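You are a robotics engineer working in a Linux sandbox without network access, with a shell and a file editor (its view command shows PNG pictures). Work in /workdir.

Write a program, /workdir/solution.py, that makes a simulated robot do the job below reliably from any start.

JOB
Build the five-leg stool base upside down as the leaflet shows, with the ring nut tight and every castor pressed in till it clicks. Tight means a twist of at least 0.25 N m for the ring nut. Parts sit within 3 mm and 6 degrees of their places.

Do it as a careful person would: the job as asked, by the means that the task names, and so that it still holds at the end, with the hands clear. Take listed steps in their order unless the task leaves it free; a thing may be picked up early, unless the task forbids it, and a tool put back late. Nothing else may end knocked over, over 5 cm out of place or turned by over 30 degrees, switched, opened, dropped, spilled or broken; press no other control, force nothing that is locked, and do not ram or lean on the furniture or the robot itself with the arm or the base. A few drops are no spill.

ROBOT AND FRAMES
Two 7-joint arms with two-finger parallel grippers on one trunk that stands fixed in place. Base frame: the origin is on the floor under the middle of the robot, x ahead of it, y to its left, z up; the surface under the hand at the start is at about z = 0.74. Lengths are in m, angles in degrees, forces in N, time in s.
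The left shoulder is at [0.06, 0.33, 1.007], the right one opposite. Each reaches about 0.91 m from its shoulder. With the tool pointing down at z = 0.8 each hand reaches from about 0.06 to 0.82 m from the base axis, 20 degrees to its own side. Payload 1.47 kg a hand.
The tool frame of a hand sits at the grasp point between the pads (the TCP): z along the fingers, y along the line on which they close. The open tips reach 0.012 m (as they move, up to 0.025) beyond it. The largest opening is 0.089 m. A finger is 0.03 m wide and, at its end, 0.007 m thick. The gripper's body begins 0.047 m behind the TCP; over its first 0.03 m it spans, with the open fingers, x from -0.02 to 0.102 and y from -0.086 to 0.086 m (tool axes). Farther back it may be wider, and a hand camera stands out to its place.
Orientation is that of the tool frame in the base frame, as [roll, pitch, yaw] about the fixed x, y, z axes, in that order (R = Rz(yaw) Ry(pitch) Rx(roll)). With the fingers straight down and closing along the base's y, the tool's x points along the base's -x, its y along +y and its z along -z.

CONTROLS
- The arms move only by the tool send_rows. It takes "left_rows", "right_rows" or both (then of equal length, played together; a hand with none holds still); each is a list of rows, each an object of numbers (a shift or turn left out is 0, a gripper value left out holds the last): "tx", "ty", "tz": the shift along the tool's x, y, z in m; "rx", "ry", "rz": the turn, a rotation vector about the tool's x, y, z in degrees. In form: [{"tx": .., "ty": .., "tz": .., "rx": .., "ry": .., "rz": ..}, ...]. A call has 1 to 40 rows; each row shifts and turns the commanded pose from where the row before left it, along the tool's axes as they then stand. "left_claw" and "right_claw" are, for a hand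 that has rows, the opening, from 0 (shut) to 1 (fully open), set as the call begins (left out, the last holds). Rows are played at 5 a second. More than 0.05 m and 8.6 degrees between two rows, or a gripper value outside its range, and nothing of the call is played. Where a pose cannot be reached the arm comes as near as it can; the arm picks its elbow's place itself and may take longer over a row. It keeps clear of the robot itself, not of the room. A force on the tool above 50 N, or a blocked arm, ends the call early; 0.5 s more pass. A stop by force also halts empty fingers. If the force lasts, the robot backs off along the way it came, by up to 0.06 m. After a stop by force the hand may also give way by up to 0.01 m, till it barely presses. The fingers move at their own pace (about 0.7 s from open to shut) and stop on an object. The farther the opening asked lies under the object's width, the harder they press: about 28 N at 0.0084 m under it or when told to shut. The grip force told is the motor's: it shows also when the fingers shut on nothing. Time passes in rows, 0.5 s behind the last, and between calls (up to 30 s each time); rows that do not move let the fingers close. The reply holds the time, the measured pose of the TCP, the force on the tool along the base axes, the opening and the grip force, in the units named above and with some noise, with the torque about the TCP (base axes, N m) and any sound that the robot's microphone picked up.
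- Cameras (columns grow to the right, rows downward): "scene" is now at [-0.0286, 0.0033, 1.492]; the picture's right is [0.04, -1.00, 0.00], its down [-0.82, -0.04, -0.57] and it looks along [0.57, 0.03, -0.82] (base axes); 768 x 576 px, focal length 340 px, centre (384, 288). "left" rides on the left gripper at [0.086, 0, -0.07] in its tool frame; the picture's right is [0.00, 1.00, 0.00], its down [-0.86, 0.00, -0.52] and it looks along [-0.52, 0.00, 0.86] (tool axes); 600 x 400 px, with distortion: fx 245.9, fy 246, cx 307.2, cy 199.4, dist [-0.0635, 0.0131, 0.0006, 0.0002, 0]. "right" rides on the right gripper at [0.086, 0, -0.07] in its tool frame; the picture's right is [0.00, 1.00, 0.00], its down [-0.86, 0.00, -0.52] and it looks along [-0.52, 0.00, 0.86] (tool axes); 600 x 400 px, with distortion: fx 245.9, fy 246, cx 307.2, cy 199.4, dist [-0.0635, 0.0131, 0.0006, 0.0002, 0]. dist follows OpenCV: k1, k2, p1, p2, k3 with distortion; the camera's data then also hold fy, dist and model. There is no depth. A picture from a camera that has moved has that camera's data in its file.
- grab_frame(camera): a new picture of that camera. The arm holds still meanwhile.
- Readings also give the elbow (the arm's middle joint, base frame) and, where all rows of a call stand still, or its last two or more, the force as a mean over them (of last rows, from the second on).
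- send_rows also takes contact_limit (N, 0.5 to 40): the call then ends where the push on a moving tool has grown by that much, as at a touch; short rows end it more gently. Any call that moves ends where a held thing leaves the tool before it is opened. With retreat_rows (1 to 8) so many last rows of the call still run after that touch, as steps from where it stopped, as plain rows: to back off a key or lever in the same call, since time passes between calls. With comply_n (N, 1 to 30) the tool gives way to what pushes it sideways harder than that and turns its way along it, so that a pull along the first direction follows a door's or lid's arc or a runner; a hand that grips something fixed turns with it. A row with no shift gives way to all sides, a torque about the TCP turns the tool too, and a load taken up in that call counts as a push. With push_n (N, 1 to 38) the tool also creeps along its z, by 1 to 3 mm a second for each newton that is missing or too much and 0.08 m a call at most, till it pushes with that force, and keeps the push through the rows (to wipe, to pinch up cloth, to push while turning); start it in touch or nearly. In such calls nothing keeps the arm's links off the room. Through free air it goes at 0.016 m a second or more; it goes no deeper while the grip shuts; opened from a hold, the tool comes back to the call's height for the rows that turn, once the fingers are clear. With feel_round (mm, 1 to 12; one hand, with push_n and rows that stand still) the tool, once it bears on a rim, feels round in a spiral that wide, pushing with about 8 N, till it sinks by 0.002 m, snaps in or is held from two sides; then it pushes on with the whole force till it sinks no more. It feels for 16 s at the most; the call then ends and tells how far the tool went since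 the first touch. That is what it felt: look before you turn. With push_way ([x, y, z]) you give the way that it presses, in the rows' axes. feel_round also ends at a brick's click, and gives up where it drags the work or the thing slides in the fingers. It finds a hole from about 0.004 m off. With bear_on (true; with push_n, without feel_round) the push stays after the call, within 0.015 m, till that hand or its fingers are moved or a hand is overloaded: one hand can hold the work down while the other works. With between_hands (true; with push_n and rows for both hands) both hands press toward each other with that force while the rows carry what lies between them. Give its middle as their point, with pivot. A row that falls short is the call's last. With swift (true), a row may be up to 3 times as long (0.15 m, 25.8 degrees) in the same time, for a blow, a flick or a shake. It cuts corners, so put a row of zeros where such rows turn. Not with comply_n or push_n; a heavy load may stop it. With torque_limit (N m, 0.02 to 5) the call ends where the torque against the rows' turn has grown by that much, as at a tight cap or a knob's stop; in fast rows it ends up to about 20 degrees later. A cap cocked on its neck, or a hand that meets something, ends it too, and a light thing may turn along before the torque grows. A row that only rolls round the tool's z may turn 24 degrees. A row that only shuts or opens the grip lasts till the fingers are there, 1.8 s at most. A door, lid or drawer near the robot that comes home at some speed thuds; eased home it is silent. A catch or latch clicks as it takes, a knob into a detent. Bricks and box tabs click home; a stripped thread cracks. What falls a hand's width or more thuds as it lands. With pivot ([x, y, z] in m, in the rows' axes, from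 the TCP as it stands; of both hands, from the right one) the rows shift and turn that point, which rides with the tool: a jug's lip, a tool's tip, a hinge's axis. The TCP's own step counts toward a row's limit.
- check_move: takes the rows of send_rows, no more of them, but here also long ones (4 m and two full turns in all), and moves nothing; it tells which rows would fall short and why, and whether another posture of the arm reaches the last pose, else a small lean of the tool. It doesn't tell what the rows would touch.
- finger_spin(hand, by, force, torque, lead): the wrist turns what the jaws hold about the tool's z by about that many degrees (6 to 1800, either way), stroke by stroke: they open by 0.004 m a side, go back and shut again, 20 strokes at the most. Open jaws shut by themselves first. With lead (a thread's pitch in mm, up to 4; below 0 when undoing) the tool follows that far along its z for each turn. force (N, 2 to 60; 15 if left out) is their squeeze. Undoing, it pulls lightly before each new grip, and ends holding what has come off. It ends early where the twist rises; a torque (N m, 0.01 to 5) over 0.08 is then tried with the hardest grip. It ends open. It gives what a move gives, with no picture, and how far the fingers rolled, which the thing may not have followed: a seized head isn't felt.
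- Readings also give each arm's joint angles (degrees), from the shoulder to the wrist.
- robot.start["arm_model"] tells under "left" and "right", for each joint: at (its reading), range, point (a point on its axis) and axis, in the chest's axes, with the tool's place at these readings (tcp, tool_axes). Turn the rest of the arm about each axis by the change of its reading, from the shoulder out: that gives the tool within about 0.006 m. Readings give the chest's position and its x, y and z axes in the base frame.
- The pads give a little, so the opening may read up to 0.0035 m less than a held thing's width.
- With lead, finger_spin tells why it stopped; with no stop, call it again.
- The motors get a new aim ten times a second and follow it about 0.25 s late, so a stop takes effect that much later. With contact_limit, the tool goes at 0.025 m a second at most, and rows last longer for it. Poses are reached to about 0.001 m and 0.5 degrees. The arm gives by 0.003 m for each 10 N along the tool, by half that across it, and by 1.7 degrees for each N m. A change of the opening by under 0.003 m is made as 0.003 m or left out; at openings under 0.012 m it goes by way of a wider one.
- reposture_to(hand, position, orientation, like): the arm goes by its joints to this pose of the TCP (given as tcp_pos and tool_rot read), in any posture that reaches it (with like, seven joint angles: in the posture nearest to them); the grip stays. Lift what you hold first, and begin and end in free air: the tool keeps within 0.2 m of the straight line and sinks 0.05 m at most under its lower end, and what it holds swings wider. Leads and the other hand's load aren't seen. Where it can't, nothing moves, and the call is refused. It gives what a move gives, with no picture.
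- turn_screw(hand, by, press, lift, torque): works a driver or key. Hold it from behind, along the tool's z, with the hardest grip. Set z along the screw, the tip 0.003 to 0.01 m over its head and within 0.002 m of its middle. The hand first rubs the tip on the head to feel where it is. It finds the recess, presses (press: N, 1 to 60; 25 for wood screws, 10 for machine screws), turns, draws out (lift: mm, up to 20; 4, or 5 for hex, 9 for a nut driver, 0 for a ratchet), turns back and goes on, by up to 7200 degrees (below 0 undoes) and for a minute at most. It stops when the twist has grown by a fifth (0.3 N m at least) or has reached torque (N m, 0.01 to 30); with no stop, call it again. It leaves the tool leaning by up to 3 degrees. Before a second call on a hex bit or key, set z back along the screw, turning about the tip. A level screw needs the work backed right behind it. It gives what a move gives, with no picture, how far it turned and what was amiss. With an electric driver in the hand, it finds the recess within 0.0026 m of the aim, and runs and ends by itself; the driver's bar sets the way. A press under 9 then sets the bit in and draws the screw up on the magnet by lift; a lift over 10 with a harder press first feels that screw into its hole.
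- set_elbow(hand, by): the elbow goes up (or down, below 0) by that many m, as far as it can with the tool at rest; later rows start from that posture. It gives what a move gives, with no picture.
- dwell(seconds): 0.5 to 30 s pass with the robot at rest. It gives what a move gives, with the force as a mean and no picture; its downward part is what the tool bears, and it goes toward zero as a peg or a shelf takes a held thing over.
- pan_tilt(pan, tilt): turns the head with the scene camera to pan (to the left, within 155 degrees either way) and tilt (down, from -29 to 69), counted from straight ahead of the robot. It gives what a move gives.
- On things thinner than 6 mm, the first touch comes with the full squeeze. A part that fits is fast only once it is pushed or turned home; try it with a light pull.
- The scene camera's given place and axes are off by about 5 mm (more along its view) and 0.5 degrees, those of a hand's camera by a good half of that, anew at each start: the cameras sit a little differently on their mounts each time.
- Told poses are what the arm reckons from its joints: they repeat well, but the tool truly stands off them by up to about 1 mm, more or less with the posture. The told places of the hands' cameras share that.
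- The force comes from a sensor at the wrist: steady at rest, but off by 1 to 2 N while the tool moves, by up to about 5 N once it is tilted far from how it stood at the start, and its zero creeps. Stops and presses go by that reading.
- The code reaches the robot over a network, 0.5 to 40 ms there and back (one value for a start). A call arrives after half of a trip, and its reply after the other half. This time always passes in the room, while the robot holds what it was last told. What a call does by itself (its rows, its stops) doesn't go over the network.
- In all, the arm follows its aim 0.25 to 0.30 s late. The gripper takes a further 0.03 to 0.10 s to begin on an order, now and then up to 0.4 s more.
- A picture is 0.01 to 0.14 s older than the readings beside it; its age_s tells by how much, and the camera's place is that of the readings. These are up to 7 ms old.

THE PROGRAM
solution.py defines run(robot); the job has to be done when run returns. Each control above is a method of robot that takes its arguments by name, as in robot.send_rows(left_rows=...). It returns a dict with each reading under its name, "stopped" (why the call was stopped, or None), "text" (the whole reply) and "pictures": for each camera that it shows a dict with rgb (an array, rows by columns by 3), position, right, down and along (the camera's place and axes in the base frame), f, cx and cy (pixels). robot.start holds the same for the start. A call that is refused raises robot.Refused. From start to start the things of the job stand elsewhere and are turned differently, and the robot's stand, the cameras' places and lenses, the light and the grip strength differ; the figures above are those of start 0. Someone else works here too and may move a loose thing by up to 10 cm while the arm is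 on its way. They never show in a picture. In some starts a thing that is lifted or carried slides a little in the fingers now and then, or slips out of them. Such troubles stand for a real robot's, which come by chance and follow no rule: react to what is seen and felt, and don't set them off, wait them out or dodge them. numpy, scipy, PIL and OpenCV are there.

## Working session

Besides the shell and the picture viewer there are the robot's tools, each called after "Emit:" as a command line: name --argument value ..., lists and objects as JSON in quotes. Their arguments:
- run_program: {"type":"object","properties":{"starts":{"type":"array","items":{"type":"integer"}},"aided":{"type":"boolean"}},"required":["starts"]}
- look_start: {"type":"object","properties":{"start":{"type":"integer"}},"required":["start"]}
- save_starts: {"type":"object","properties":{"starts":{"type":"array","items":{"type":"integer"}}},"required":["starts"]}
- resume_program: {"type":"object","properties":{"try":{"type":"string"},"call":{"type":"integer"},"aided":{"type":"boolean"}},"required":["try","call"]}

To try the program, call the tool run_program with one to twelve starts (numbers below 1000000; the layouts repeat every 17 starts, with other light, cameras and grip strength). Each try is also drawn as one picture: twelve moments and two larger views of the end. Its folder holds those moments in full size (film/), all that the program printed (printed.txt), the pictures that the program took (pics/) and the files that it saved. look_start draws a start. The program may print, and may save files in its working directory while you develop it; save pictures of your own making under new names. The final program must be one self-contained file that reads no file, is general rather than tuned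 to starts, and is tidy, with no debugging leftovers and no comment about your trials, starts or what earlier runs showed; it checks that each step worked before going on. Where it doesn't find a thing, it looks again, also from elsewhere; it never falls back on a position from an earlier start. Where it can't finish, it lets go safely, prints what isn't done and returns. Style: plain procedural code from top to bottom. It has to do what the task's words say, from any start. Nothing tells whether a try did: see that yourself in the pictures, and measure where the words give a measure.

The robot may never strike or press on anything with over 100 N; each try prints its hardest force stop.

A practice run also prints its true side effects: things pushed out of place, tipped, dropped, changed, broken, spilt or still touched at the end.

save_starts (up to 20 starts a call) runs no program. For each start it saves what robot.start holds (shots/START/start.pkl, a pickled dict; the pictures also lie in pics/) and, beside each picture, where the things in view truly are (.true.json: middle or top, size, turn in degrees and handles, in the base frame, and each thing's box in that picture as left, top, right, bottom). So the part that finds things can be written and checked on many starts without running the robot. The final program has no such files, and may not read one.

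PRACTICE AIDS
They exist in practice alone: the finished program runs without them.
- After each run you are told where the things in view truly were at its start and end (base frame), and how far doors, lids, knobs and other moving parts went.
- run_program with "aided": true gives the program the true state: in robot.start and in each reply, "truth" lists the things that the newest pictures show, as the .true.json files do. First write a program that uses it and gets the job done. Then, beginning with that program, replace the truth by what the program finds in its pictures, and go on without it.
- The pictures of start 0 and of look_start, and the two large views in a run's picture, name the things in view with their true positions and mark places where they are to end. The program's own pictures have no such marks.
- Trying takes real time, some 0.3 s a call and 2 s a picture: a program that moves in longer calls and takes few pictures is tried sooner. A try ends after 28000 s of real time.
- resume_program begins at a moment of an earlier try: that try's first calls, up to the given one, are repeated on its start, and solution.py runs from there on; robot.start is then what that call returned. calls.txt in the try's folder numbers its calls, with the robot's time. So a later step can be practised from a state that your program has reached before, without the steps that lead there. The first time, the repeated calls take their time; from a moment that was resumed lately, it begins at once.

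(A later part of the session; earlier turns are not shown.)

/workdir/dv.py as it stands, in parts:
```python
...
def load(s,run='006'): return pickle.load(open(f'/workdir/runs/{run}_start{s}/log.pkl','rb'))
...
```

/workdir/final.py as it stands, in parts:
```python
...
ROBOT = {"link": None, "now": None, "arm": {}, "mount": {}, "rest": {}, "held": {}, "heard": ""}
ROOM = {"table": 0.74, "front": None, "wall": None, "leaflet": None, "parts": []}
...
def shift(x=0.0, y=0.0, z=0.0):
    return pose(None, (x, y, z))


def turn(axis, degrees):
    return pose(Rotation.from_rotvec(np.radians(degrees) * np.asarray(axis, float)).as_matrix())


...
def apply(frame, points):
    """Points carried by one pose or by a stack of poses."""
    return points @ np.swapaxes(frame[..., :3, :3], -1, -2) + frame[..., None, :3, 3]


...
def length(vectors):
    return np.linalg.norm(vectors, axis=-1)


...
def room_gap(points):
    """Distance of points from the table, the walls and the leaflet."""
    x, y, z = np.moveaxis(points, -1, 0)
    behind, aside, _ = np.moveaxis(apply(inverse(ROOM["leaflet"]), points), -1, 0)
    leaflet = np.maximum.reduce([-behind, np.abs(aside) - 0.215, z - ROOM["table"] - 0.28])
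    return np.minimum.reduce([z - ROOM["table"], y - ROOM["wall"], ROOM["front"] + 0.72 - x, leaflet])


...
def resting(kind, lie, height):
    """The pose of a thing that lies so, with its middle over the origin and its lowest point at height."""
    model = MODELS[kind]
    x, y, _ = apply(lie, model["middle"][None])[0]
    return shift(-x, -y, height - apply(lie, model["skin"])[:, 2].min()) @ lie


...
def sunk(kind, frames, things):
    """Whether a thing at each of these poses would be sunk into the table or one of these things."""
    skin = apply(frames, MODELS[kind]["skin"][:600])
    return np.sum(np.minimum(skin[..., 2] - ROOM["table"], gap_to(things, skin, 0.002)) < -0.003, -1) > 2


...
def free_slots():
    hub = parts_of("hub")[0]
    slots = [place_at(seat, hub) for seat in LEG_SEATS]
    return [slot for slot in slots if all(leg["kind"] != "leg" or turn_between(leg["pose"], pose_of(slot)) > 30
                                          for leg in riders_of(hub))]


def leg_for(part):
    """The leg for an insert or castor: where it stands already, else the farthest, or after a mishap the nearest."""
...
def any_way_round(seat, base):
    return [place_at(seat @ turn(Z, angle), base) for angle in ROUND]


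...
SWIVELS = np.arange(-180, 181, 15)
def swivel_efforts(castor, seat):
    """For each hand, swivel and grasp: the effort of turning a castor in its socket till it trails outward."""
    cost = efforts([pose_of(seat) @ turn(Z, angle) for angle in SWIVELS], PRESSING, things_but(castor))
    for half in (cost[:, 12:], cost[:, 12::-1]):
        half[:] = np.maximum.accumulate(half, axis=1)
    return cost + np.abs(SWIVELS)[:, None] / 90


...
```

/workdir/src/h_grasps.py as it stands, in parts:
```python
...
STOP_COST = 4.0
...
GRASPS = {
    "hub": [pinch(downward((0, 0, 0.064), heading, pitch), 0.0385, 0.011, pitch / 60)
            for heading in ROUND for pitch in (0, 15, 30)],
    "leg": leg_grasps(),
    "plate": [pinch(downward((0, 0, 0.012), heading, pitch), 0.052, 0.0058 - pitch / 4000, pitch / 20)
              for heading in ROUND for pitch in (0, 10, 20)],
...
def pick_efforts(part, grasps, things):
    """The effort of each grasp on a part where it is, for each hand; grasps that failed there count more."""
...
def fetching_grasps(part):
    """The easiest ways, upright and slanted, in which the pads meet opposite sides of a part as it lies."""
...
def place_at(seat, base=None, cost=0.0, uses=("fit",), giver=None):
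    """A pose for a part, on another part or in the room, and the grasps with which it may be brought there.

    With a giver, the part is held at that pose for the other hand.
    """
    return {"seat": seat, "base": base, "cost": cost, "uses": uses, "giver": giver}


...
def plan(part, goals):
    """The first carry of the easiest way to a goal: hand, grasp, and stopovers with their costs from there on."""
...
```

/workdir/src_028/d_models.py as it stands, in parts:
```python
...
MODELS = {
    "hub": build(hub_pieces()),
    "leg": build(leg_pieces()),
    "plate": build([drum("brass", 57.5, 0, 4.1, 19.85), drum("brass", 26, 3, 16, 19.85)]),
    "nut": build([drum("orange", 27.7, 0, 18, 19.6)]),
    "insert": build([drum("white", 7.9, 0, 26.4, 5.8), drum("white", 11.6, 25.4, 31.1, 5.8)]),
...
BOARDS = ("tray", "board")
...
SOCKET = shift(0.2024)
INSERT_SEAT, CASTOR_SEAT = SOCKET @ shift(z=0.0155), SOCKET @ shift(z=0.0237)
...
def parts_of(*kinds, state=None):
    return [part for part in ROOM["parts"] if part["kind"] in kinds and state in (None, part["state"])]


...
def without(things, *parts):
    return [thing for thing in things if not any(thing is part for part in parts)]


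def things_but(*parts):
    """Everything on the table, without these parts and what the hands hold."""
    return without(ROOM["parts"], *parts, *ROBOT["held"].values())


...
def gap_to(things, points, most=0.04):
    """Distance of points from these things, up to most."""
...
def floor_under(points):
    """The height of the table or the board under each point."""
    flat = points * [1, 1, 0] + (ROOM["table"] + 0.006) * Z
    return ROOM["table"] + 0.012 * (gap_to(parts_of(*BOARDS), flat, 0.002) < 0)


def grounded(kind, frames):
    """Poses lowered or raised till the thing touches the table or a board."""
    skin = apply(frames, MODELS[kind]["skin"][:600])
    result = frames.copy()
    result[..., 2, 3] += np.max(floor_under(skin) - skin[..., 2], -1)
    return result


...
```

```bash
cd /workdir && cat src/g_motion.py src/f_finding.py
```

```text
# ---------------------------------------------------------------- moving

CAMERA_ON_TOOL = shift(0.0863, 0, -0.0707) @ turn(Y, -31.14) @ turn(Z, 90)


def hand_points(width):
    """Points on the outside of a hand at this opening (tool frame)."""
    points = []
    for middle, half in zip(*hand_boxes(width)):
        spacing = 0.009 if middle[2] > -0.04 else 0.02
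        axes = [np.linspace(-1, 1, int(2 * size / spacing) + 2) for size in half]
        grid = np.stack(np.meshgrid(*axes), -1).reshape(-1, 3)
        points.append(middle + half * grid[np.abs(grid).max(1) == 1])
    return np.vstack(points)


def clearance(frames, points, things):
    """For each pose, how near these points of it come to the room, the arms' feet or things."""
    result = [np.zeros(0)]
    for first in range(0, len(frames), 200):
        placed = apply(frames[first:first + 200], points)
        feet = [length((placed - shoulder(hand))[..., :2]) - 0.07 for hand in HANDS]
        result.append(np.minimum.reduce([room_gap(placed), gap_to(things, placed, 0.022), *feet]).min(1))
    return np.concatenate(result)


def rows_between(start, end, step):
    """Rows that carry the tool from one pose to another along a straight line."""
    way = inverse(start) @ end
    spin = Rotation.from_matrix(way[:3, :3]).as_rotvec()
    count = min(36, int(max(length(way[:3, 3]) / step, np.degrees(length(spin)) / 8)) + 1)
    rows = []
    for k in range(count):
        move = Rotation.from_rotvec(-spin * k / count).apply(way[:3, 3])
        values = np.concatenate([move, np.degrees(spin)]) / count
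        rows.append(dict(zip(("tx", "ty", "tz", "rx", "ry", "rz"), values.tolist())))
    return rows


def play(hand, rows, width=None, **options):
    """Play rows; returns why they were stopped, or None."""
    if width is not None:
        options[hand + "_claw"] = float(np.clip(width / FULL_OPENING, 0, 1))
    return command("send_rows", **{hand + "_rows": rows}, **options)["stopped"]


def glide(hand, target, step=0.025, **options):
    return play(hand, rows_between(tool(hand), target, step) + [{}], **options)


def set_opening(hand, width):
    play(hand, [{}] * 3, width)


def way_is_clear(hand, start, end, points, things):
    """Whether the arm and these points of the hand stay clear between two postures."""
    postures = np.linspace(start, end, int(np.abs(end - start).max() / 0.05) + 6)
    gap = arm_gap(hand, postures, joints(other(hand)))
    if gap.min() < min(0.024, gap[0], gap[-1]) - 0.004:
        return False
    tools = forward(hand, postures)[0]
    gone = np.cumsum(length(np.diff(tools[:, :3, 3], axis=0, prepend=tools[:1, :3, 3])))
    gap = clearance(tools, points, things)
    need = np.minimum(gap[0] + 0.1 * gone, gap[-1] + 0.1 * (gone[-1] - gone)) - 0.003
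    return (gap > np.minimum(need, 0.018)).all()


def rest_pose(hand):
    if hand == "left":
        return downward((0.42, 0.54, 1.08), 15)
    return downward((0.46, ROOM["wall"] + 0.2, 1.12), 0)


def detours(hand, target, goal):
    """Tool poses and postures to go by: the way's two ends, raised and drawn in, and the resting place."""
    rest, frames = rest_pose(hand), [rest_pose(hand), downward((0.45, shoulder(hand)[1] / 2, 1.05), 0)]
    for end in (tool(hand), target):
        inward = (rest[:3, 3] - end[:3, 3]) * [1, 1, 0]
        frames += [shift(*(share * inward + rise * Z)) @ end
                   for share, rise in ((0, 0.05), (0.1, 0.1), (0.3, 0.17), (0.7, max(0, 1.05 - end[2, 3])))]
        frames.append(downward(end[:3, 3] + 0.3 * inward + 0.15 * Z, heading_of(end[:3, 3] - shoulder(hand))))
    postures, cost = postures_for(hand, np.array(frames), joints(other(hand)), (joints(hand) + goal) / 2)
    swung = [end + np.radians([inward, -15, 0, 0, 0, 0, 0]) for end in (joints(hand), goal) for inward in (0, 20, 40)]
    postures = np.vstack([postures[np.isfinite(cost)], swung])
    postures = postures[np.isfinite(strain(hand, postures, joints(other(hand))))]
    return forward(hand, postures)[0], postures


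def travel(hand, target, then=None):
    """Bring the tool to a pose through free air, in an easy posture; False where there is no way."""
    here, beside, load = joints(hand), joints(other(hand)), ROBOT["held"].get(hand)
    points, things = hand_points(opening(hand)), without(ROOM["parts"], load)
    if load:
        points = np.vstack([points, apply(load["in_hand"], MODELS[load["kind"]]["skin"][:250])])
    goal, cost = postures_for(hand, target[None], beside, here, None if then is None else then[None])
    if np.isinf(cost[0]):
        return False
    frames, postures = detours(hand, target, goal[0])
    usable = clearance(frames, points, things) > 0.02
    stops = [(target, goal[0]), (None, here), *zip(frames[usable], postures[usable])]
    routes, reached = [(0.0, 0.0, [1])], set()
    while routes:
        _, spent, route = heapq.heappop(routes)
        posture = stops[route[-1]][1]
        if route[-1] in reached or (route[1:] and not way_is_clear(hand, stops[route[-2]][1], posture, points, things)):
            continue
        if route[-1] == 0:
            return all(swing(hand, *stops[k]) for k in route[1:])
        reached.add(route[-1])
        for k, (_, onward) in enumerate(stops):
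            total = spent + 0.6 + length(onward - posture)
            heapq.heappush(routes, (total + length(goal[0] - onward) + 0.6 * (k > 0), total, route + [k]))
    return False


def swing(hand, target, posture):
    """Go by the joints; a way that the robot turns down is split in two."""
    stops = [(target, posture)]
    while stops:
        frame, like = stops[-1]
        angles = Rotation.from_matrix(frame[:3, :3]).as_euler("xyz", degrees=True)
        try:
            reply = command("reposture_to", hand=hand, position=frame[:3, 3].tolist(),
                            orientation=angles.tolist(), like=np.degrees(like).tolist())
        except Failed:
            if np.abs(like - joints(hand)).max() < 0.3:
                return False
            halfway = (like + joints(hand)) / 2
            stops.append((forward(hand, halfway[None])[0][0], halfway))
            continue
        require(not reply["stopped"], f"the {hand} arm was stopped on its way")
        stops.pop()
    return True


def go(hand, target, then=None):
    require(travel(hand, target, then), f"there is no free way for the {hand} arm")


def park(hand):
    if length(tool(hand)[:3, 3] - rest_pose(hand)[:3, 3]) > 0.02:
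        go(hand, rest_pose(hand))
    ROBOT["rest"][hand] = joints(hand)


# ---------------------------------------------------------------- looking

def look(camera):
    """A new picture, taken once the arm has come to rest."""
    if camera in HANDS:
        play(camera, [{}])
    return make_view(camera, command("grab_frame", camera=camera)["pictures"][camera])


def look_around(hand, point, distance, count):
    """Up to count pictures of a point from different sides."""
    park(other(hand))
    views, outward = [], heading_of(point - shoulder(hand))
    for side, pitch in ((-80, 5), (0, 31), (80, 5), (140, 15), (-140, 15), (-45, 5), (45, 5), (0, 5),
                        (-50, 60), (50, 60), (0, 60), (-45, 31), (45, 31), (0, 45)):
        frame = downward((0, 0, 0), outward + side, pitch)
        camera = frame @ CAMERA_ON_TOOL
        if len(views) < count and all(angle_between(view["told"][:3, 2], camera[:3, 2]) > 14 for view in views):
            if travel(hand, shift(*(point - camera[:3, 3] - distance * camera[:3, 2])) @ frame):
                views.append(look(hand))
    return views


def look_everywhere():
    """Pictures of the whole table, from both hands and the head."""
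    near, far, wall = max(0.43, ROOM["front"] + 0.14), min(0.68, ROOM["front"] + 0.38), ROOM["wall"]
    rounds = {"left": [(near + 0.02, 0.45, 0, 0), (far + 0.02, 0.47, 0, 31), (far, 0.42, -90, 0),
                       (near, 0.42, -90, 0), (near + 0.06, 0.2, -30, 20)],
              "right": [(near + 0.02, wall + 0.24, 0, 0), (near, wall + 0.19, -90, 20), (far, wall + 0.19, -90, 20),
                        (far + 0.02, wall + 0.22, 0, 31), (far, wall + 0.27, 90, 0), (near, wall + 0.28, 90, 0),
                        (near + 0.08, -0.04, 30, 20)]}
    views = []
    for hand in HANDS:
        park(other(hand))
        for x, y, heading, pitch in rounds[hand]:
            if travel(hand, downward((x, y, ROOM["table"] + 0.26), heading, pitch)):
                views.append(look(hand))
    park("right")
    return views + [look("scene")]


def whole_table(views):
    return paint_volume(views, (ROOM["front"] - 0.1, ROOM["wall"] - 0.04), (ROOM["front"] + 0.7, 0.8))


def nearer_hand(point):
    return min(HANDS, key=lambda hand: length(point - shoulder(hand)) + 0.25 * (hand in ROBOT["held"]))


def note_found(part, fit):
    move(part, fit["pose"])
    part["firm"] = fit.get("firm", False)


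def hunt(part):
    """Find a part that may not be where it was: at that place, around it, then on the whole table."""
    kind, things = part["kind"], things_but(part)
    point = np.append(middle_of(part)[:2], min(middle_of(part)[2], ROOM["table"] + 0.04))
    for hand in HANDS:
        if hand not in ROBOT["held"] and opening(hand) < 0.06:
            set_opening(hand, FULL_OPENING)
    distance = 0.22 if kind in ("castor", "insert") else 0.3
    views = look_around(nearer_hand(point), point, distance, 4 if kind == "castor" else 3)
    for leg in parts_of("leg", state="built"):
        if gap_to([leg], point[None])[0] < 0.02:
            see(leg, views)
    fit = full_fit(part, views, things) if views[1:] else {"share": 0}
    found = [fit] if fit["share"] > 0.42 and proven(fit, views, things) and not sunk(kind, fit["pose"], things) else []
    if views and not found:
        found = find(paint_volume(views, point[:2] - 0.2, point[:2] + 0.2), kind, 1, things)
    found = found or find(whole_table(views + look_everywhere()), kind, 1, things)
    require(found, f"the {kind} is not to be found")
    note_found(part, found[0])


def look_again():
    """Look at the whole table anew, and find the loose parts that are no longer where they were."""
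    volume = whole_table(look_everywhere())
    for part in loose_parts():
        views = best_views(volume["views"], middle_of(part), 5)
        share = refit(part, views, (2, 2, 2, 3, 3, 3), others=things_but(part))["share"] if views else 1
        if share < 0.3:
            for fit in find(volume, part["kind"], 1, things_but(part)):
                if fit["share"] > share + 0.1:
                    note_found(part, fit)
# ---------------------------------------------------------------- finding things

PAINTS = ("black", "tyre", "white", "orange", "brass", "wood", "edge")
VOXEL = 0.004

# The ways in which each kind of thing may lie, and the turns about the upright to try for each.
LIES = {
    "leaflet": [(turn(Y, 30), range(-24, 25, 3))],
    "tray": [(np.eye(4), range(-30, 31, 3))],
    "board": [(np.eye(4), range(-45, 46, 3))],
    "hub": [(np.eye(4), range(0, 72, 6))],
    "plate": [(np.eye(4), [0])],
    "nut": [(np.eye(4), [0]), (turn(Y, 90), range(0, 180, 15))],
    "leg": [(turn(X, roll), range(first, first + 180, 5)) for roll in (0, 90, -90, 180) for first in (0, 180)],
    "castor": [(lie, range(0, 360, 15)) for lie in
               [turn(Y, pitch) for pitch in (RACK_LEAN, -125, -92, 55, 120, 170)] + [turn(X, 90), turn(X, -90)]],
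    "insert": [(np.eye(4), [0]), (turn(Y, 180), [0])]
              + [(turn(Y, 81.5), range(first, first + 180, 20)) for first in (0, 180)],
}

# What a fit needs to count: its share of edges and its tint; and how many guesses are tried at one place.
PROOF = {"tray": (0.15, 0.3, 2), "board": (0.15, 0.3, 2), "hub": (0.25, 0, 2), "plate": (0.3, 0.35, 2),
         "nut": (0.25, 0.6, 2), "leg": (0.3, 0.4, 6), "castor": (0.3, 0.5, 2), "insert": (0.3, 0.25, 4)}
WAYS = unit(np.random.default_rng(0).normal(size=(400, 3)))


def ramp(values, zero, one):
    return np.clip((values - zero) / (one - zero), 0, 1)


def grid_of(xs, ys, z):
    return np.stack(np.broadcast_arrays(xs[:, None], ys[None], z), -1).astype(np.float32)


def robot_mask(view):
    """Where the picture shows a hand or an arm."""
    mask = np.zeros(view["rgb"].shape[:2], np.uint8)
    back = inverse(camera_of(view))
    corners = np.array([[x, y, z] for x in (-1, 1) for y in (-1, 1) for z in (-1, 1)])
    for hand, (frame, width, posture) in view["hands"].items():
        middles, halves = hand_boxes(width)
        shapes = list(apply(back @ frame, middles[:, None] + (halves[:, None] + 0.002) * corners))
        if hand == view["camera"]:
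            shapes = shapes[:-2]
        else:
            centres, radii = arm_balls(hand, posture[None])
            balls = apply(back, centres[0])[:, None] + radii[:, None, None] * corners
            shapes += [np.vstack(pair) for pair in zip(balls, balls[1:])]
        for shape in shapes:
            if shape[:, 2].min() > 0.005:
                cv2.fillConvexPoly(mask, cv2.convexHull(pixels(view, shape).astype(np.int32)), 1)
    return mask


def shown(view, points, mask):
    """Where points (base frame) lie in the picture, and how much that view counts for them."""
    local = apply(inverse(camera_of(view)).astype(np.float32), points)
    spots = pixels(view, local)
    free = in_picture(view, spots) & (local[..., 2] > 0.05) & (sample(mask, spots) == 0)
    return spots, free * (camera_of(view)[2, 3] - points[..., 2]) ** 2 / length(local) ** 3


def even_colours(view, mask):
    """The picture's colours as shares of the bare table's."""
    rgb = cv2.GaussianBlur(view["rgb"].astype(np.float32), (0, 0), 0.8) + 3
    table = grid_of(ROOM["front"] + np.arange(0.02, 0.6, 0.008), np.arange(ROOM["wall"], 0.62, 0.008), ROOM["table"])
    spots, weight = shown(view, table, mask)
    colours = sample(rgb, spots)[weight > 0] if weight.any() else rgb.reshape(-1, 3)
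    level = np.percentile(colours[:, 0], 60)
    grey = colours[(colours[:, 2] > 0.8 * colours[:, 0]) & (colours[:, 0] > 0.6 * level)]
    rgb /= level * (np.median(grey / grey[:, :1], 0) if len(grey) > 20 else 1)
    around = cv2.medianBlur((np.clip(rgb[::4, ::4, 0], 0.8, 1.3) * 150).astype(np.uint8), 21) / np.float32(150)
    return rgb / cv2.resize(around, rgb.shape[1::-1])[..., None]


def paint_maps(view):
    """For each paint, how well each pixel fits it (0 to 255), and the robot's mask."""
    if "paints" not in view:
        mask = robot_mask(view)
        red, green, blue = np.moveaxis(even_colours(view, mask), -1, 0)
        greenness, blueness = green / red, blue / red
        slope = length(np.hypot(*np.float32(view["slopes"]))) / 28 / (view["rgb"].mean(2) + 20)
        maps = [ramp(red, 0.68, 0.48) * ramp(blueness, 0.6, 0.75),
                ramp(red, 0.25, 0.45) * ramp(red, 0.98, 0.82) * ramp(blueness, 0.8, 0.92),
                ramp(blue, 1.02, 1.22),
                ramp(greenness, 0.72, 0.6),
                ramp(blueness, 0.56, 0.46) * ramp(greenness, 0.6, 0.7),
< truncated lines 318-333 >
... spots) * weight[..., None], weights + weight
        layers.append((total / weights[..., None]).astype(np.uint8))
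    return {"paints": np.ascontiguousarray(np.moveaxis(layers, -1, 0)), "low": np.array(low), "views": views}


def resting(kind, lie, height):
    """The pose of a thing that lies so, with its middle over the origin and its lowest point at height."""
    model = MODELS[kind]
    x, y, _ = apply(lie, model["middle"][None])[0]
    return shift(-x, -y, height - apply(lie, model["skin"])[:, 2].min()) @ lie


def marks_of(kind, frame):
    """Groups of points by which a thing is known from above: each with its places, paints and weight."""
    model, body = MODELS[kind], [{"kind": kind, "pose": frame}]
    skin, edges = apply(frame, model["skin"]), apply(frame, model["edges"])
    top = ROOM["table"] + 0.105
    faces = np.flatnonzero((model["normals"] @ frame[2, :3] > 0.45) & (skin[:, 2] < top) & (model["paints"] != "steel"))
    faces = faces[:200][~behind_parts(frame[:3, 3] + 9 * Z, skin[faces[:200]] + 0.003 * Z, body)][:100]
    paints = np.array([PAINTS.index(paint if paint in PAINTS else "edge") for paint in model["paints"][faces]])
    lifted = apply(frame, model["edges"] + model["cell"] * model["outward"])
    edges = edges[~behind_parts(frame[:3, 3] + 9 * Z, lifted, body) & (edges[:, 2] < top)]
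    edges = edges[::len(edges) // 100 + 1]

    rim = cv2.convexHull(skin[skin[:, 2] < top, :2].astype(np.float32))[:, 0]
    steps = np.concatenate([[0], np.cumsum(length(np.roll(rim, -1, 0) - rim))])
    along = np.linspace(0, steps[-1], 40, endpoint=False)
    rim = np.stack([np.interp(along, steps[:-1], values, period=steps[-1]) for values in rim.T], 1)
    rim += 0.009 * unit(np.roll(rim, -1, 0) - np.roll(rim, 1, 0))[:, ::-1] * [1, -1]
    nearest = length(rim[:, None] - skin[faces, :2]).argmin(1)
    return [(skin[faces], paints, 0.1 if kind == "hub" else 0.7),
            (edges, np.full(len(edges), PAINTS.index("edge")), 0.9 if kind == "hub" else 0.5),
            (np.column_stack([rim, skin[faces[nearest], 2]]), paints[nearest], -0.5)]


def heights_for(kind):
    """How high a thing may lie: on the table, on a board or, once the stool has legs, on one of them."""
    if kind in ("leaflet", "hub", *BOARDS):
        return [0.0]
    on_legs = [0.027, 0.04] if parts_of("leg", state="built") else []
    return [0.002, 0.019 if kind == "plate" else 0.014] + on_legs


def guesses(volume, kind):
    """Poses at which the volume's paints look like this kind of thing, with their scores, the best first."""
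    rows, columns = volume["paints"].shape[2:]
    margin, padded, found = 75, {}, []
    for lie, headings in LIES[kind]:
        best, which, frames = np.zeros((rows, columns), np.float32), np.zeros((rows, columns), int), []
        for height in heights_for(kind):
            frame = resting(kind, lie, ROOM["table"] + height)
            marks = marks_of(kind, frame)
            for heading in headings:
                score = np.zeros((rows, columns), np.float32)
                for points, paints, weight in marks:
                    cells = np.rint((apply(turn(Z, heading), points) - ROOM["table"] * Z) / VOXEL).astype(int)
                    total = np.zeros((rows, columns), np.uint16)
                    for (i, j, k), paint in zip(cells + [margin, margin, 0], paints):
                        if (paint, k) not in padded:
                            padded[paint, k] = np.pad(volume["paints"][paint, max(k, 0)], margin)
                        total += padded[paint, k][i:i + rows, j:j + columns]
                    score += total * np.float32(weight / 255 / len(points))
                which[score > best] = len(frames)
                best = np.maximum(best, score)
                frames.append(turn(Z, heading) @ frame)
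        for cell in np.argwhere((best == ndimage.maximum_filter(best, 5)) & (best > 0.15)):
            frame = shift(*(volume["low"] + VOXEL * cell)) @ frames[which[tuple(cell)]]
            found.append((float(best[tuple(cell)]), frame))
    return sorted(found, key=lambda guess: -guess[0])


def best_views(views, point, count):
    weights = np.array([shown(view, point[None, None], paint_maps(view)[1])[1].item() for view in views])
    return [views[k] for k in np.argsort(-weights)[:count] if weights[k] > 0]


def overlap(part, things):
    """The share of a part's surface that lies inside the room's walls or in the place of another part."""
    skin = apply(part["pose"], MODELS[part["kind"]]["skin"][:300])
    rivals = [thing for thing in things if thing["kind"] not in BOARDS or part["kind"] in BOARDS]
    return np.mean((gap_to(rivals, skin, 0.002) < 0.001) | (room_gap(skin) < -0.006))


def sunk(kind, frames, things):
    """Whether a thing at each of these poses would be sunk into the table or one of these things."""
    skin = apply(frames, MODELS[kind]["skin"][:600])
    return np.sum(np.minimum(skin[..., 2] - ROOM["table"], gap_to(things, skin, 0.002)) < -0.003, -1) > 2


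def tint(part, views, things):
    """How well the pictures' colours suit a part at its pose, from 0 to 1."""
    model, total, count = MODELS[part["kind"]], 0.0, 1e-6
    known = np.flatnonzero(np.isin(model["paints"], PAINTS))[:500]
    points, normals = apply(part["pose"], model["skin"][known]), model["normals"][known] @ part["pose"][:3, :3].T
    paints = np.array([PAINTS.index(paint) for paint in model["paints"][known]], int)
    for view in views:
        eye = camera_of(view)[:3, 3]
        spots = pixels(view, apply(inverse(camera_of(view)), points))
        seen = in_picture(view, spots) & (np.sum(normals * unit(eye - points), 1) > 0.4) & (normals[:, 2] > 0.3)
        seen[seen] = ~behind_hands(view, points[seen])
        seen[seen] = ~behind_parts(eye, (points + 0.001 * normals)[seen], [part, *things])
        if seen.any():
            total += sample(paint_maps(view)[0], spots[None, seen])[0, np.arange(seen.sum()), paints[seen]].sum() / 255
            count += seen.sum()
    return total / count if len(known) else 1.0


def facing(kind):
    """For each of the ways to look at a model, how much of each surface point shows."""
    model = MODELS[kind]
    if "facing" not in model:
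        points, normals, body = model["skin"][:300], model["normals"][:300], [{"kind": kind, "pose": np.eye(4)}]
        model["facing"] = np.array([np.maximum(0, normals @ way - 0.15)
                                    * ~behind_parts(way, points + 0.001 * normals, body) for way in WAYS], np.float32)
    return model["facing"]


def castor_likeness(frames, shaded, count):
    """How well the light and dark of a castor at each pose matches the pictures."""
    model, total, area = MODELS["castor"], 0, 1
    exposed = facing("castor").mean(0)[:count] / 0.18
    upward = np.maximum(0, frames[:, 2, :3] @ model["normals"][:count].T)
    want = np.where(model["paints"][:count] == "black", 0.27 + 0.1 * upward, 0.15 + 0.46 * exposed + 0.23 * upward)
    want = np.log(want).astype(np.float32)
    for view, image in shaded:
        seen = (inverse(camera_of(view)) @ frames).astype(np.float32)
        way = -np.einsum("nij,ni->nj", seen[:, :3, :3], apply(seen, model["middle"][None])[:, 0])
        spots = pixels(view, apply(seen, model["skin"][:count].astype(np.float32)))
        shade, grey, free = np.moveaxis(sample(image, spots), -1, 0)
        weight = facing("castor")[(way @ WAYS.T).argmax(1), :count] * free * in_picture(view, spots)
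        size = weight.sum(1) + 1e-3
        weight /= size[:, None]
        a, b = (values - (weight * values).sum(1, keepdims=True) for values in (shade, want))
        pattern = (weight * a * b).sum(1) / np.sqrt(((weight * a * a).sum(1) + 0.01) * ((weight * b * b).sum(1) + 0.01))
        level = (weight * grey * np.exp(-0.5 * ((shade - want) / 0.3) ** 2)).sum(1)
        total, area = total + (pattern + level) / 2 * size, area + size
    return total / area


def jiggled(frames, distance, degrees, dice):
    """Castor poses shaken about their middles; every fourth is also spun about one of its axes."""
    spins = dice.normal(size=(len(frames), 3)) * degrees
    count = len(spins[1::4])
    spins[1::4] += np.eye(3)[dice.integers(0, 3, count)] * dice.uniform(-180, 180, (count, 1))
    moves = np.tile(np.eye(4), (len(frames), 1, 1))
    moves[:, :3, :3] = Rotation.from_rotvec(spins, degrees=True).as_matrix()
    moves[:, :3, 3] = dice.normal(size=(len(frames), 3)) * distance
    middle = shift(*MODELS["castor"]["middle"])
    return frames @ middle @ moves @ inverse(middle)


def varied(frames, scores, count):
    """The indices of the best castor poses, with no more than an eighth of them for one direction of the axle."""
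    order = np.argsort(-scores)
    groups = np.abs(frames[order, :3, 1] @ WAYS[:24].T).argmax(1)
    ranks = np.cumsum(groups[:, None] == np.arange(24), 0)[np.arange(len(order)), groups]
    return order[ranks <= count / 8][:count]


def castor_poses(frame, views):
    """A few different poses near this one at which the pictures' shades look like a castor."""
    shaded, dice = [], np.random.default_rng(0)
    for view in views:
        mask = paint_maps(view)[1]
        red, green, blue = np.moveaxis(even_colours(view, mask), -1, 0)
        shaded.append((view, np.stack([np.log(green), ramp(blue / red, 0.72, 0.86), 1 - mask], -1).astype(np.float32)))

    def rated(frames, count):
        return np.concatenate([castor_likeness(some, shaded, count) for some in np.array_split(frames, 6)])

    frames = np.vstack([[frame] * 50, jiggled(np.array([frame] * 4000), 0.008, 150, dice)])
    scores = rated(frames, 100)
    for keep, tries, step in ((400, 8, 5), (240, 8, 4), (120, 12, 3), (64, 16, 2.5), (32, 16, 2), (16, 24, 1.5)):
        best = frames[varied(frames, scores, keep)]
        frames = jiggled(np.repeat(best, tries, 0), step / 1000, 2.6 * step, dice)
        frames[::tries] = best
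        scores = rated(frames, 100 if keep > 200 else 300).reshape(-1, tries)
        frames, scores = frames[tries * np.arange(len(best)) + scores.argmax(1)], scores.max(1)
    return [frames[k] for k in varied(frames, scores, 8) if scores[k] > 0.42]


def castor_holes():
    """The points at which the tip of a castor that stands in the rack or in a socket comes to rest."""
    holes = [apply(tray["pose"], RACK_HOLES) for tray in parts_of("tray")]
    holes += [(leg["pose"] @ CASTOR_SEAT)[:3, 3] for leg in parts_of("leg", state="built")]
    return np.vstack([np.zeros(3), *holes])


def castor_fit(guess, views, things):
    """A castor's wheels are fitted first, then its stem: upright in a hole, or where it shows best."""
    def fitted(frames, spread, reaches):
        fits = [refit({"kind": "castor", "pose": frame}, views, spread, reaches, things) for frame in frames]
        return sorted(fits, key=lambda fit: -fit["proof"])

    wheels = fitted([guess["pose"], *castor_poses(guess["pose"], views)], (3, 3, 3, 5, 5, 5), (6, 4, 2.5))[0]
    if wheels["share"] < 0.25:
        return wheels
    frames = np.array([wheels["pose"] @ WHEEL @ turn(Z, side) @ turn(Y, degrees) @ inverse(WHEEL)
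                       for side in (0, 180) for degrees in range(0, 360, 2)])
    starts = []
    for side in frames[::6].reshape(2, -1, 4, 4):
        clear = ~sunk("castor", side, things)
        starts += [fit["pose"] for fit in fitted(side[clear | ~clear.any()], (1, 1, 1, 2, 2, 2), (3,))[:3]]
    free = fitted(starts, (2, 2, 2, 3, 3, 3), (3, 2.5, 2.5))[0]
    misses = length(frames[:, None, :3, 3] - castor_holes()).min(1) + (frames[:, 2, 2] < 0.966)
    if misses.min() < 0.01:
        axle = frames[misses.argmin()] @ WHEEL
        lean = RACK_LEAN * (floor_under(axle[None, :3, 3])[0] > ROOM["table"])
        upright = shift(*axle[:3, 3]) @ turn(Z, heading_of(axle[:3, 1]) - 90) @ turn(Y, lean) @ inverse(WHEEL)
        standing = fitted([upright], (2, 2, 2, 0.05, 0.05, 3), (3, 2.5, 2.5))[0]
        if standing["proof"] > 0.8 * free["proof"]:
            return {**standing, "firm": True}
    return free


def level_fit(guess, views, things):
    """A free fit, replaced by one that stands level if the pictures suit that as well."""
    kind = guess["kind"]
    if kind in (*BOARDS, "hub"):
        return {**refit(guess, views, (8, 8, 0.1, 0.05, 0.05, 3), (10, 6, 4, 3, 2.5), things), "firm": True}
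    fit = refit(guess, views, (4, 4, 5, 8, 8, 8), (10, 6, 4, 3, 2.5), things)
    if fit["share"] > 0.25 and angle_between(fit["pose"][:3, 2], Z) < 25:
        level = shift(*middle_of(fit)) @ turn(Z, heading_of(fit["pose"][:3, 0])) @ shift(*-MODELS[kind]["middle"])
        for frame, rise in ((grounded(kind, level), 0.1), (level, 2)):
            trial = refit({"kind": kind, "pose": frame}, views, (3, 3, rise, 0.05, 0.05, 2), (5, 3, 2.5), things)
            if trial["share"] > 0.88 * fit["share"] and not sunk(kind, trial["pose"], things):
                return {**trial, "firm": True}
    return fit


def full_fit(guess, views, things):
    return (castor_fit if guess["kind"] == "castor" else level_fit)(guess, views, things)


def proven(fit, views, things):
    """Whether the pictures' edges and colours bear a fit out; its tint is noted."""
    least_share, least_tint, _ = PROOF[fit["kind"]]
    fit["tint"] = min(tint(fit, views, things), 0.7)
    return fit["share"] > least_share and fit["tint"] >= least_tint * ramp(fit["share"], 0.55, least_share)


def find(volume, kind, count, things):
    """Up to count things of a kind, apart from these things, that the volume's pictures bear out."""
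    fits, tried, bearers = [], np.zeros((0, 3)), parts_of(*BOARDS) + parts_of("hub", "leg", "plate", state="built")
    least_share, _, per_place = PROOF[kind]
    for _, frame in guesses(volume, kind):
        guess = {"kind": kind, "pose": frame}
        middle, sure = middle_of(guess), [fit for fit in fits if fit["share"] > least_share + 0.12]
        if len(tried) == per_place * (count + 3) + 10 or (len(sure) >= count and len(tried) > count + 1):
            break
        if middle[0] < ROOM["front"] - 0.015 or np.sum(length(tried - middle) < 0.03) >= per_place:
            continue
        below = middle - np.arange(0, 0.08, 0.01)[:, None] * Z
        if overlap(guess, things + sure) > 0.3 or gap_to(without(things + sure, *bearers), below).min() < 0:
            continue
        views = best_views(volume["views"], middle, 5)
        if len(views) < 2:
            continue
        tried = np.vstack([tried, middle])
        fit = full_fit(guess, views, things)
        if proven(fit, views, things) and overlap(fit, things + sure) < 0.12:
            fits.append(fit)
    found = []
    for fit in sorted(fits, key=lambda fit: -fit["share"] - 0.4 * fit["tint"]):
        if len(found) < count and overlap(fit, things + found) < 0.12:
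            found.append({"state": "loose", "base": None, "firm": False, "doubted": False,
                          "shunned": [], "stops": [], "mishaps": 0, **fit})
    return found
```

```bash
cd /workdir && cat > t52.py <<'EOF'
from off import *
import sys
ck=sys.argv[1]; kind=sys.argv[2]; N=int(sys.argv[3]); rng=np.random.default_rng(int(sys.argv[4]))
n,room,rob,now=pickle.load(open(sorted(glob.glob(ck))[-1],'rb')); ROOM.update(room); ROBOT.update(rob); ROBOT['now']=now
part=parts_of(kind,state='loose')[0]; hub=parts_of('hub')[0]
print('hub',hub['pose'][:3,3].round(3),[ (l['pose']@SOCKET)[:2,3].round(2).tolist() for l in parts_of('leg')])
lies={'insert':{'down':turn(Y,180),'lying':turn(Y,81.5)},'leg':{'down':turn(X,180)@turn(Y,1.8),'side+':turn(X,90),'side-':turn(X,-90)},'nut':{'edge':turn(Y,90),'down':turn(Y,180)},
 'castor':{str(p):turn(Y,p) for p in (-125,-92,55,120,170)}|{'side':turn(X,90)}}[kind]
if len(sys.argv)>5: lies={k:lies[k] for k in sys.argv[5:]}
for name,lie in lies.items():
    out=[]
    while len(out)<N:
        spot=(ROOM['front']+rng.uniform(.05,.42),rng.uniform(-.4,.5) if kind!='leg' else rng.uniform(0,.55))
        T=grounded(kind,shift(*spot)@turn(Z,rng.uniform(0,360))@resting(kind,lie@turn(Z,rng.uniform(0,360)*(kind in('insert','nut'))),.74))
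        body=apply(T,MODELS[kind]['skin'][:300])
        if gap_to(without(things_but(part),*parts_of(*BOARDS)),body).min()<0.0005 or np.ptp(floor_under(body))>0 or room_gap(body+.02*Z).min()<0.01 or sunk(kind,T,things_but(part)) or body[:,0].min()<ROOM['front']: continue
        g={p['kind']+str(k):gap_to([p],body,0.1).min() for k,p in enumerate(things_but(part))}
        near=sorted(g,key=g.get)[:2]
        if g[near[0]]>0.03: continue
        part['pose']=T
        if kind=='insert': goals=any_way_round(INSERT_SEAT@shift(z=0.01), leg_for(part))
        if kind=='leg': goals=free_slots()
        if kind=='nut': goals=any_way_round(shift(z=0.068),hub)
        if kind=='castor':
            seat=place_at(CASTOR_SEAT,leg_for(part)); goals=[seat]+[place_at(CASTOR_SEAT@turn(Z,a),seat['base'],STOP_COST+c,('fit','carry')) for a,c in zip(SWIVELS,swivel_efforts(part,seat).min((0,2))) if np.isfinite(c)]
        r=plan(part,goals)
        picks=pick_efforts(part,GRASPS[kind],things_but(part)); fe=fetching_grasps(part)
        out.append(1)
        print(name,np.round(spot,2).tolist(),[(k,round(1000*g[k])) for k in near],'z',round(T[2,3],3),'rhub',round(length((T-hub['pose'])[:2,3]),3),'NONE' if r is None else r[1]['use'],'picks',np.isfinite(picks).sum(),'fetch',len(fe),flush=True)
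EOF
export OMP_NUM_THREADS=1; (python t52.py 'runs/028_start186/ck_*fit_insert.pkl' insert 16 1 lying > /tmp/a.txt 2>&1 &) ; python t52.py 'runs/028_start184/ck_*fit_insert.pkl' insert 16 2 lying > /tmp/b.txt 2>&1; sleep 10; cat /tmp/a.txt /tmp/b.txt; cat src/d_models.py
```

```text
hub [0.515 0.09  0.74 ] [[0.72, 0.2], [0.47, 0.32], [0.41, -0.12], [0.69, -0.07], [0.28, 0.12]]
lying [0.51, 0.46] [('board2', -1), ('hub0', 100)] z 0.759 rhub 0.35 fetch picks 2 fetch 8
lying [0.45, 0.31] [('leg6', 4), ('insert10', 11)] z 0.748 rhub 0.211 NONE picks 0 fetch 0
lying [0.6, -0.15] [('tray1', 1), ('leg8', 79)] z 0.747 rhub 0.262 NONE picks 0 fetch 0
lying [0.38, 0.47] [('board2', -1), ('hub0', 100)] z 0.759 rhub 0.401 NONE picks 2 fetch 8
lying [0.34, 0.08] [('leg9', 9), ('insert13', 51)] z 0.747 rhub 0.159 fetch picks 0 fetch 2
lying [0.63, 0.06] [('leg8', 27), ('hub0', 49)] z 0.747 rhub 0.142 fetch picks 0 fetch 8
lying [0.38, 0.34] [('board2', 1), ('leg6', 71)] z 0.747 rhub 0.296 fetch picks 1 fetch 8
lying [0.39, 0.32] [('board2', 22), ('leg6', 52)] z 0.747 rhub 0.249 carry picks 4 fetch 8
lying [0.62, 0.47] [('board2', -1), ('hub0', 100)] z 0.76 rhub 0.374 carry picks 5 fetch 14
lying [0.57, 0.43] [('board2', -1), ('hub0', 100)] z 0.76 rhub 0.358 carry picks 3 fetch 16
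lying [0.57, -0.18] [('tray1', -1), ('hub0', 100)] z 0.759 rhub 0.254 fetch picks 4 fetch 18
lying [0.63, -0.34] [('tray1', -1), ('castor18', 14)] z 0.759 rhub 0.429 fetch picks 0 fetch 2
lying [0.46, -0.11] [('leg7', 16), ('tray1', 33)] z 0.747 rhub 0.192 fetch picks 0 fetch 8
lying [0.36, 0.17] [('leg9', 27), ('insert13', 74)] z 0.747 rhub 0.153 NONE picks 3 fetch 8
lying [0.56, -0.01] [('leg8', 11), ('hub0', 31)] z 0.748 rhub 0.094 NONE picks 0 fetch 2
lying [0.62, -0.09] [('leg8', 21), ('insert11', 37)] z 0.747 rhub 0.218 NONE picks 4 fetch 8
hub [0.568 0.1   0.74 ] [[0.64, -0.12], [0.38, -0.04], [0.38, 0.24], [0.8, 0.1], [0.64, 0.32]]
lying [0.52, -0.13] [('tray1', 20), ('leg5', 90)] z 0.747 rhub 0.219 carry picks 5 fetch 8
lying [0.65, 0.26] [('leg9', 5), ('insert11', 48)] z 0.747 rhub 0.156 NONE picks 0 fetch 0
lying [0.53, 0.19] [('leg7', 20), ('hub0', 26)] z 0.747 rhub 0.101 fetch picks 0 fetch 8
lying [0.55, 0.43] [('board2', 1), ('hub0', 100)] z 0.759 rhub 0.328 carry picks 3 fetch 8
lying [0.47, -0.31] [('tray1', -1), ('castor15', 79)] z 0.76 rhub 0.438 carry picks 6 fetch 15
lying [0.76, 0.15] [('leg8', 24), ('insert13', 50)] z 0.748 rhub 0.194 fetch picks 0 fetch 8
lying [0.68, -0.09] [('leg5', 20), ('insert10', 27)] z 0.747 rhub 0.235 NONE picks 1 fetch 8
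lying [0.76, 0.35] [('board2', 10), ('leg9', 94)] z 0.747 rhub 0.316 fetch picks 0 fetch 4
lying [0.49, -0.24] [('tray1', -1), ('hub0', 100)] z 0.759 rhub 0.33 NONE picks 2 fetch 8
lying [0.78, -0.2] [('tray1', -1), ('hub0', 100)] z 0.759 rhub 0.357 fetch picks 0 fetch 8
lying [0.44, -0.13] [('tray1', 23), ('leg6', 80)] z 0.747 rhub 0.266 NONE picks 4 fetch 8
lying [0.43, -0.13] [('tray1', 26), ('leg6', 85)] z 0.748 rhub 0.281 carry picks 9 fetch 8
lying [0.47, -0.35] [('tray1', -1), ('castor15', 57)] z 0.76 rhub 0.461 fetch picks 0 fetch 6
lying [0.59, -0.13] [('leg5', 19), ('tray1', 20)] z 0.748 rhub 0.218 NONE picks 5 fetch 8
lying [0.76, 0.47] [('board2', -1), ('hub0', 100)] z 0.759 rhub 0.4 NONE picks 0 fetch 8
lying [0.59, 0.32] [('board2', 10), ('leg9', 16)] z 0.747 rhub 0.243 NONE picks 0 fetch 4
def hub_pieces():
    pieces = [drum("metal", 62, 0, 46), drum("metal", 19.4, 46, 73.8, 13.85),
              drum("metal", 19.4, 73.8, 75.7, 13.85, top=17.2)]
    for k in range(5):
        at = turn(Z, 72 * k)
        pieces += [brick(None, 34.15, 46.4, 13.15, 7.8, 46, at=at), brick(None, 45, 63, 7.27, 7.8, 46, at=at),
                   brick(None, 60, 61.57, 7.27, 7.8, 46, at=at)]
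    return pieces


def leg_pieces():
    return [brick("black", 0, 10.6, 12.43, 9, 45.8), brick("black", 9.6, 29.8, 6.5, 7.8, 45.8),
            brick("black", 28.8, 194, 17.9, 0, 45.3, 12.95, 25.3),
            drum("black", 14.95, 0, 39.8, at=shift(202.4)), drum(None, 8.33, 8, 39.8, at=shift(202.4))]


def castor_pieces():
    axle = shift(19.2, 0, 59) @ turn(X, 90)
    pieces = [drum("steel", 3.5, 0, 2.6, top=5.48, density=0.5), drum("steel", 5.48, 2.6, 27.6, density=0.5),
              drum("black", 10.6, 26.45, 52), drum(None, 26, -23.45, 23.45, at=axle),
              drum("black", 28.65, -23.45, 23.45, 26, arc=(170.2, 310), at=axle),
              drum("black", 11.3, -3.8, 3.8, at=axle), brick("black", 0, 26, 10, -3.8, 3.8, at=axle @ turn(Z, 240))]
    for at in (axle, axle @ turn(X, 180)):
        pieces += [drum("tyre", 23.9, 4.85, 14, top=25, at=at), drum("tyre", 25, 14, 23.1, top=23.9, at=at),
                   drum("black", 18.9, 22.1, 23.9, at=at)]
    return pieces


def tray_pieces():
    pieces = [brick("wood", -210.4, 210.4, 130.3, 0, 12), brick("wood", -196.4, 168.8, 14.2, 11, 40, at=shift(0, -88)),
              drum("wood", 15.6, 11, 18.3, at=shift(-80, 69))]
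    for k in range(5):
        pieces += [drum(None, 5.7, 12, 40, at=shift(84 * k - 182, -88)),
                   drum("wood", 4.2, 11, 22.6, at=shift(84 * k - 168, -17.6))]
    return pieces


MODELS = {
    "hub": build(hub_pieces()),
    "leg": build(leg_pieces()),
    "plate": build([drum("brass", 57.5, 0, 4.1, 19.85), drum("brass", 26, 3, 16, 19.85)]),
    "nut": build([drum("orange", 27.7, 0, 18, 19.6)]),
    "insert": build([drum("white", 7.9, 0, 26.4, 5.8), drum("white", 11.6, 25.4, 31.1, 5.8)]),
    "castor": build(castor_pieces(), density=2.5),
    "tray": build(tray_pieces(), 2),
    "board": build([brick("wood", -210, 210, 125, 0, 12)], 2),
    "leaflet": build([brick("white", 0, 4, 210, 0, 320)], 2),
}

BOARDS = ("tray", "board")
WHEEL = shift(0.0192, 0, 0.059)
RACK_HOLES = np.array([[0.084 * k - 0.182, -0.088, 0.015] for k in range(5)])
RACK_LEAN = 3  # degrees by which a castor hangs over in the rack
LEG_SEATS = [turn(Z, 72 * k) @ shift(0.035) for k in range(5)]
SOCKET = shift(0.2024)
INSERT_SEAT, CASTOR_SEAT = SOCKET @ shift(z=0.0155), SOCKET @ shift(z=0.0237)


# ---------------------------------------------------------------- the things on the table

def parts_of(*kinds, state=None):
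    return [part for part in ROOM["parts"] if part["kind"] in kinds and state in (None, part["state"])]


def loose_parts():
    return parts_of("leg", "plate", "nut", "insert", "castor", state="loose")


def without(things, *parts):
    return [thing for thing in things if not any(thing is part for part in parts)]


def things_but(*parts):
    """Everything on the table, without these parts and what the hands hold."""
    return without(ROOM["parts"], *parts, *ROBOT["held"].values())


def middle_of(part):
    return apply(part["pose"], MODELS[part["kind"]]["middle"][None])[0]


def gap_to(things, points, most=0.04):
    """Distance of points from these things, up to most."""
    gap = np.full(points.shape[:-1], most)
    low = points[..., 2] < ROOM["table"] + 0.14 + most
    spots, nearest = points[low], gap[low]
    for thing in things:
        model = MODELS[thing["kind"]]
        body = apply(thing["pose"], model["skin"][::5])
        near = ((spots > body.min(0) - most - 0.005) & (spots < body.max(0) + most + 0.005)).all(1)
        nearest[near] = np.minimum(nearest[near], distance_to(model, apply(inverse(thing["pose"]), spots[near])))
    gap[low] = nearest
    return gap


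def floor_under(points):
    """The height of the table or the board under each point."""
    flat = points * [1, 1, 0] + (ROOM["table"] + 0.006) * Z
    return ROOM["table"] + 0.012 * (gap_to(parts_of(*BOARDS), flat, 0.002) < 0)


def grounded(kind, frames):
    """Poses lowered or raised till the thing touches the table or a board."""
    skin = apply(frames, MODELS[kind]["skin"][:600])
    result = frames.copy()
    result[..., 2, 3] += np.max(floor_under(skin) - skin[..., 2], -1)
    return result


def riders_of(part):
    """The parts that are fitted to this one."""
    return [thing for thing in ROOM["parts"] if thing["state"] == "built" and thing["base"] is part]


def move(part, frame):
    """Note a part's new pose, and that of everything fitted to it."""
    for rider in riders_of(part):
        move(rider, frame @ inverse(part["pose"]) @ rider["pose"])
    part["pose"] = frame
```

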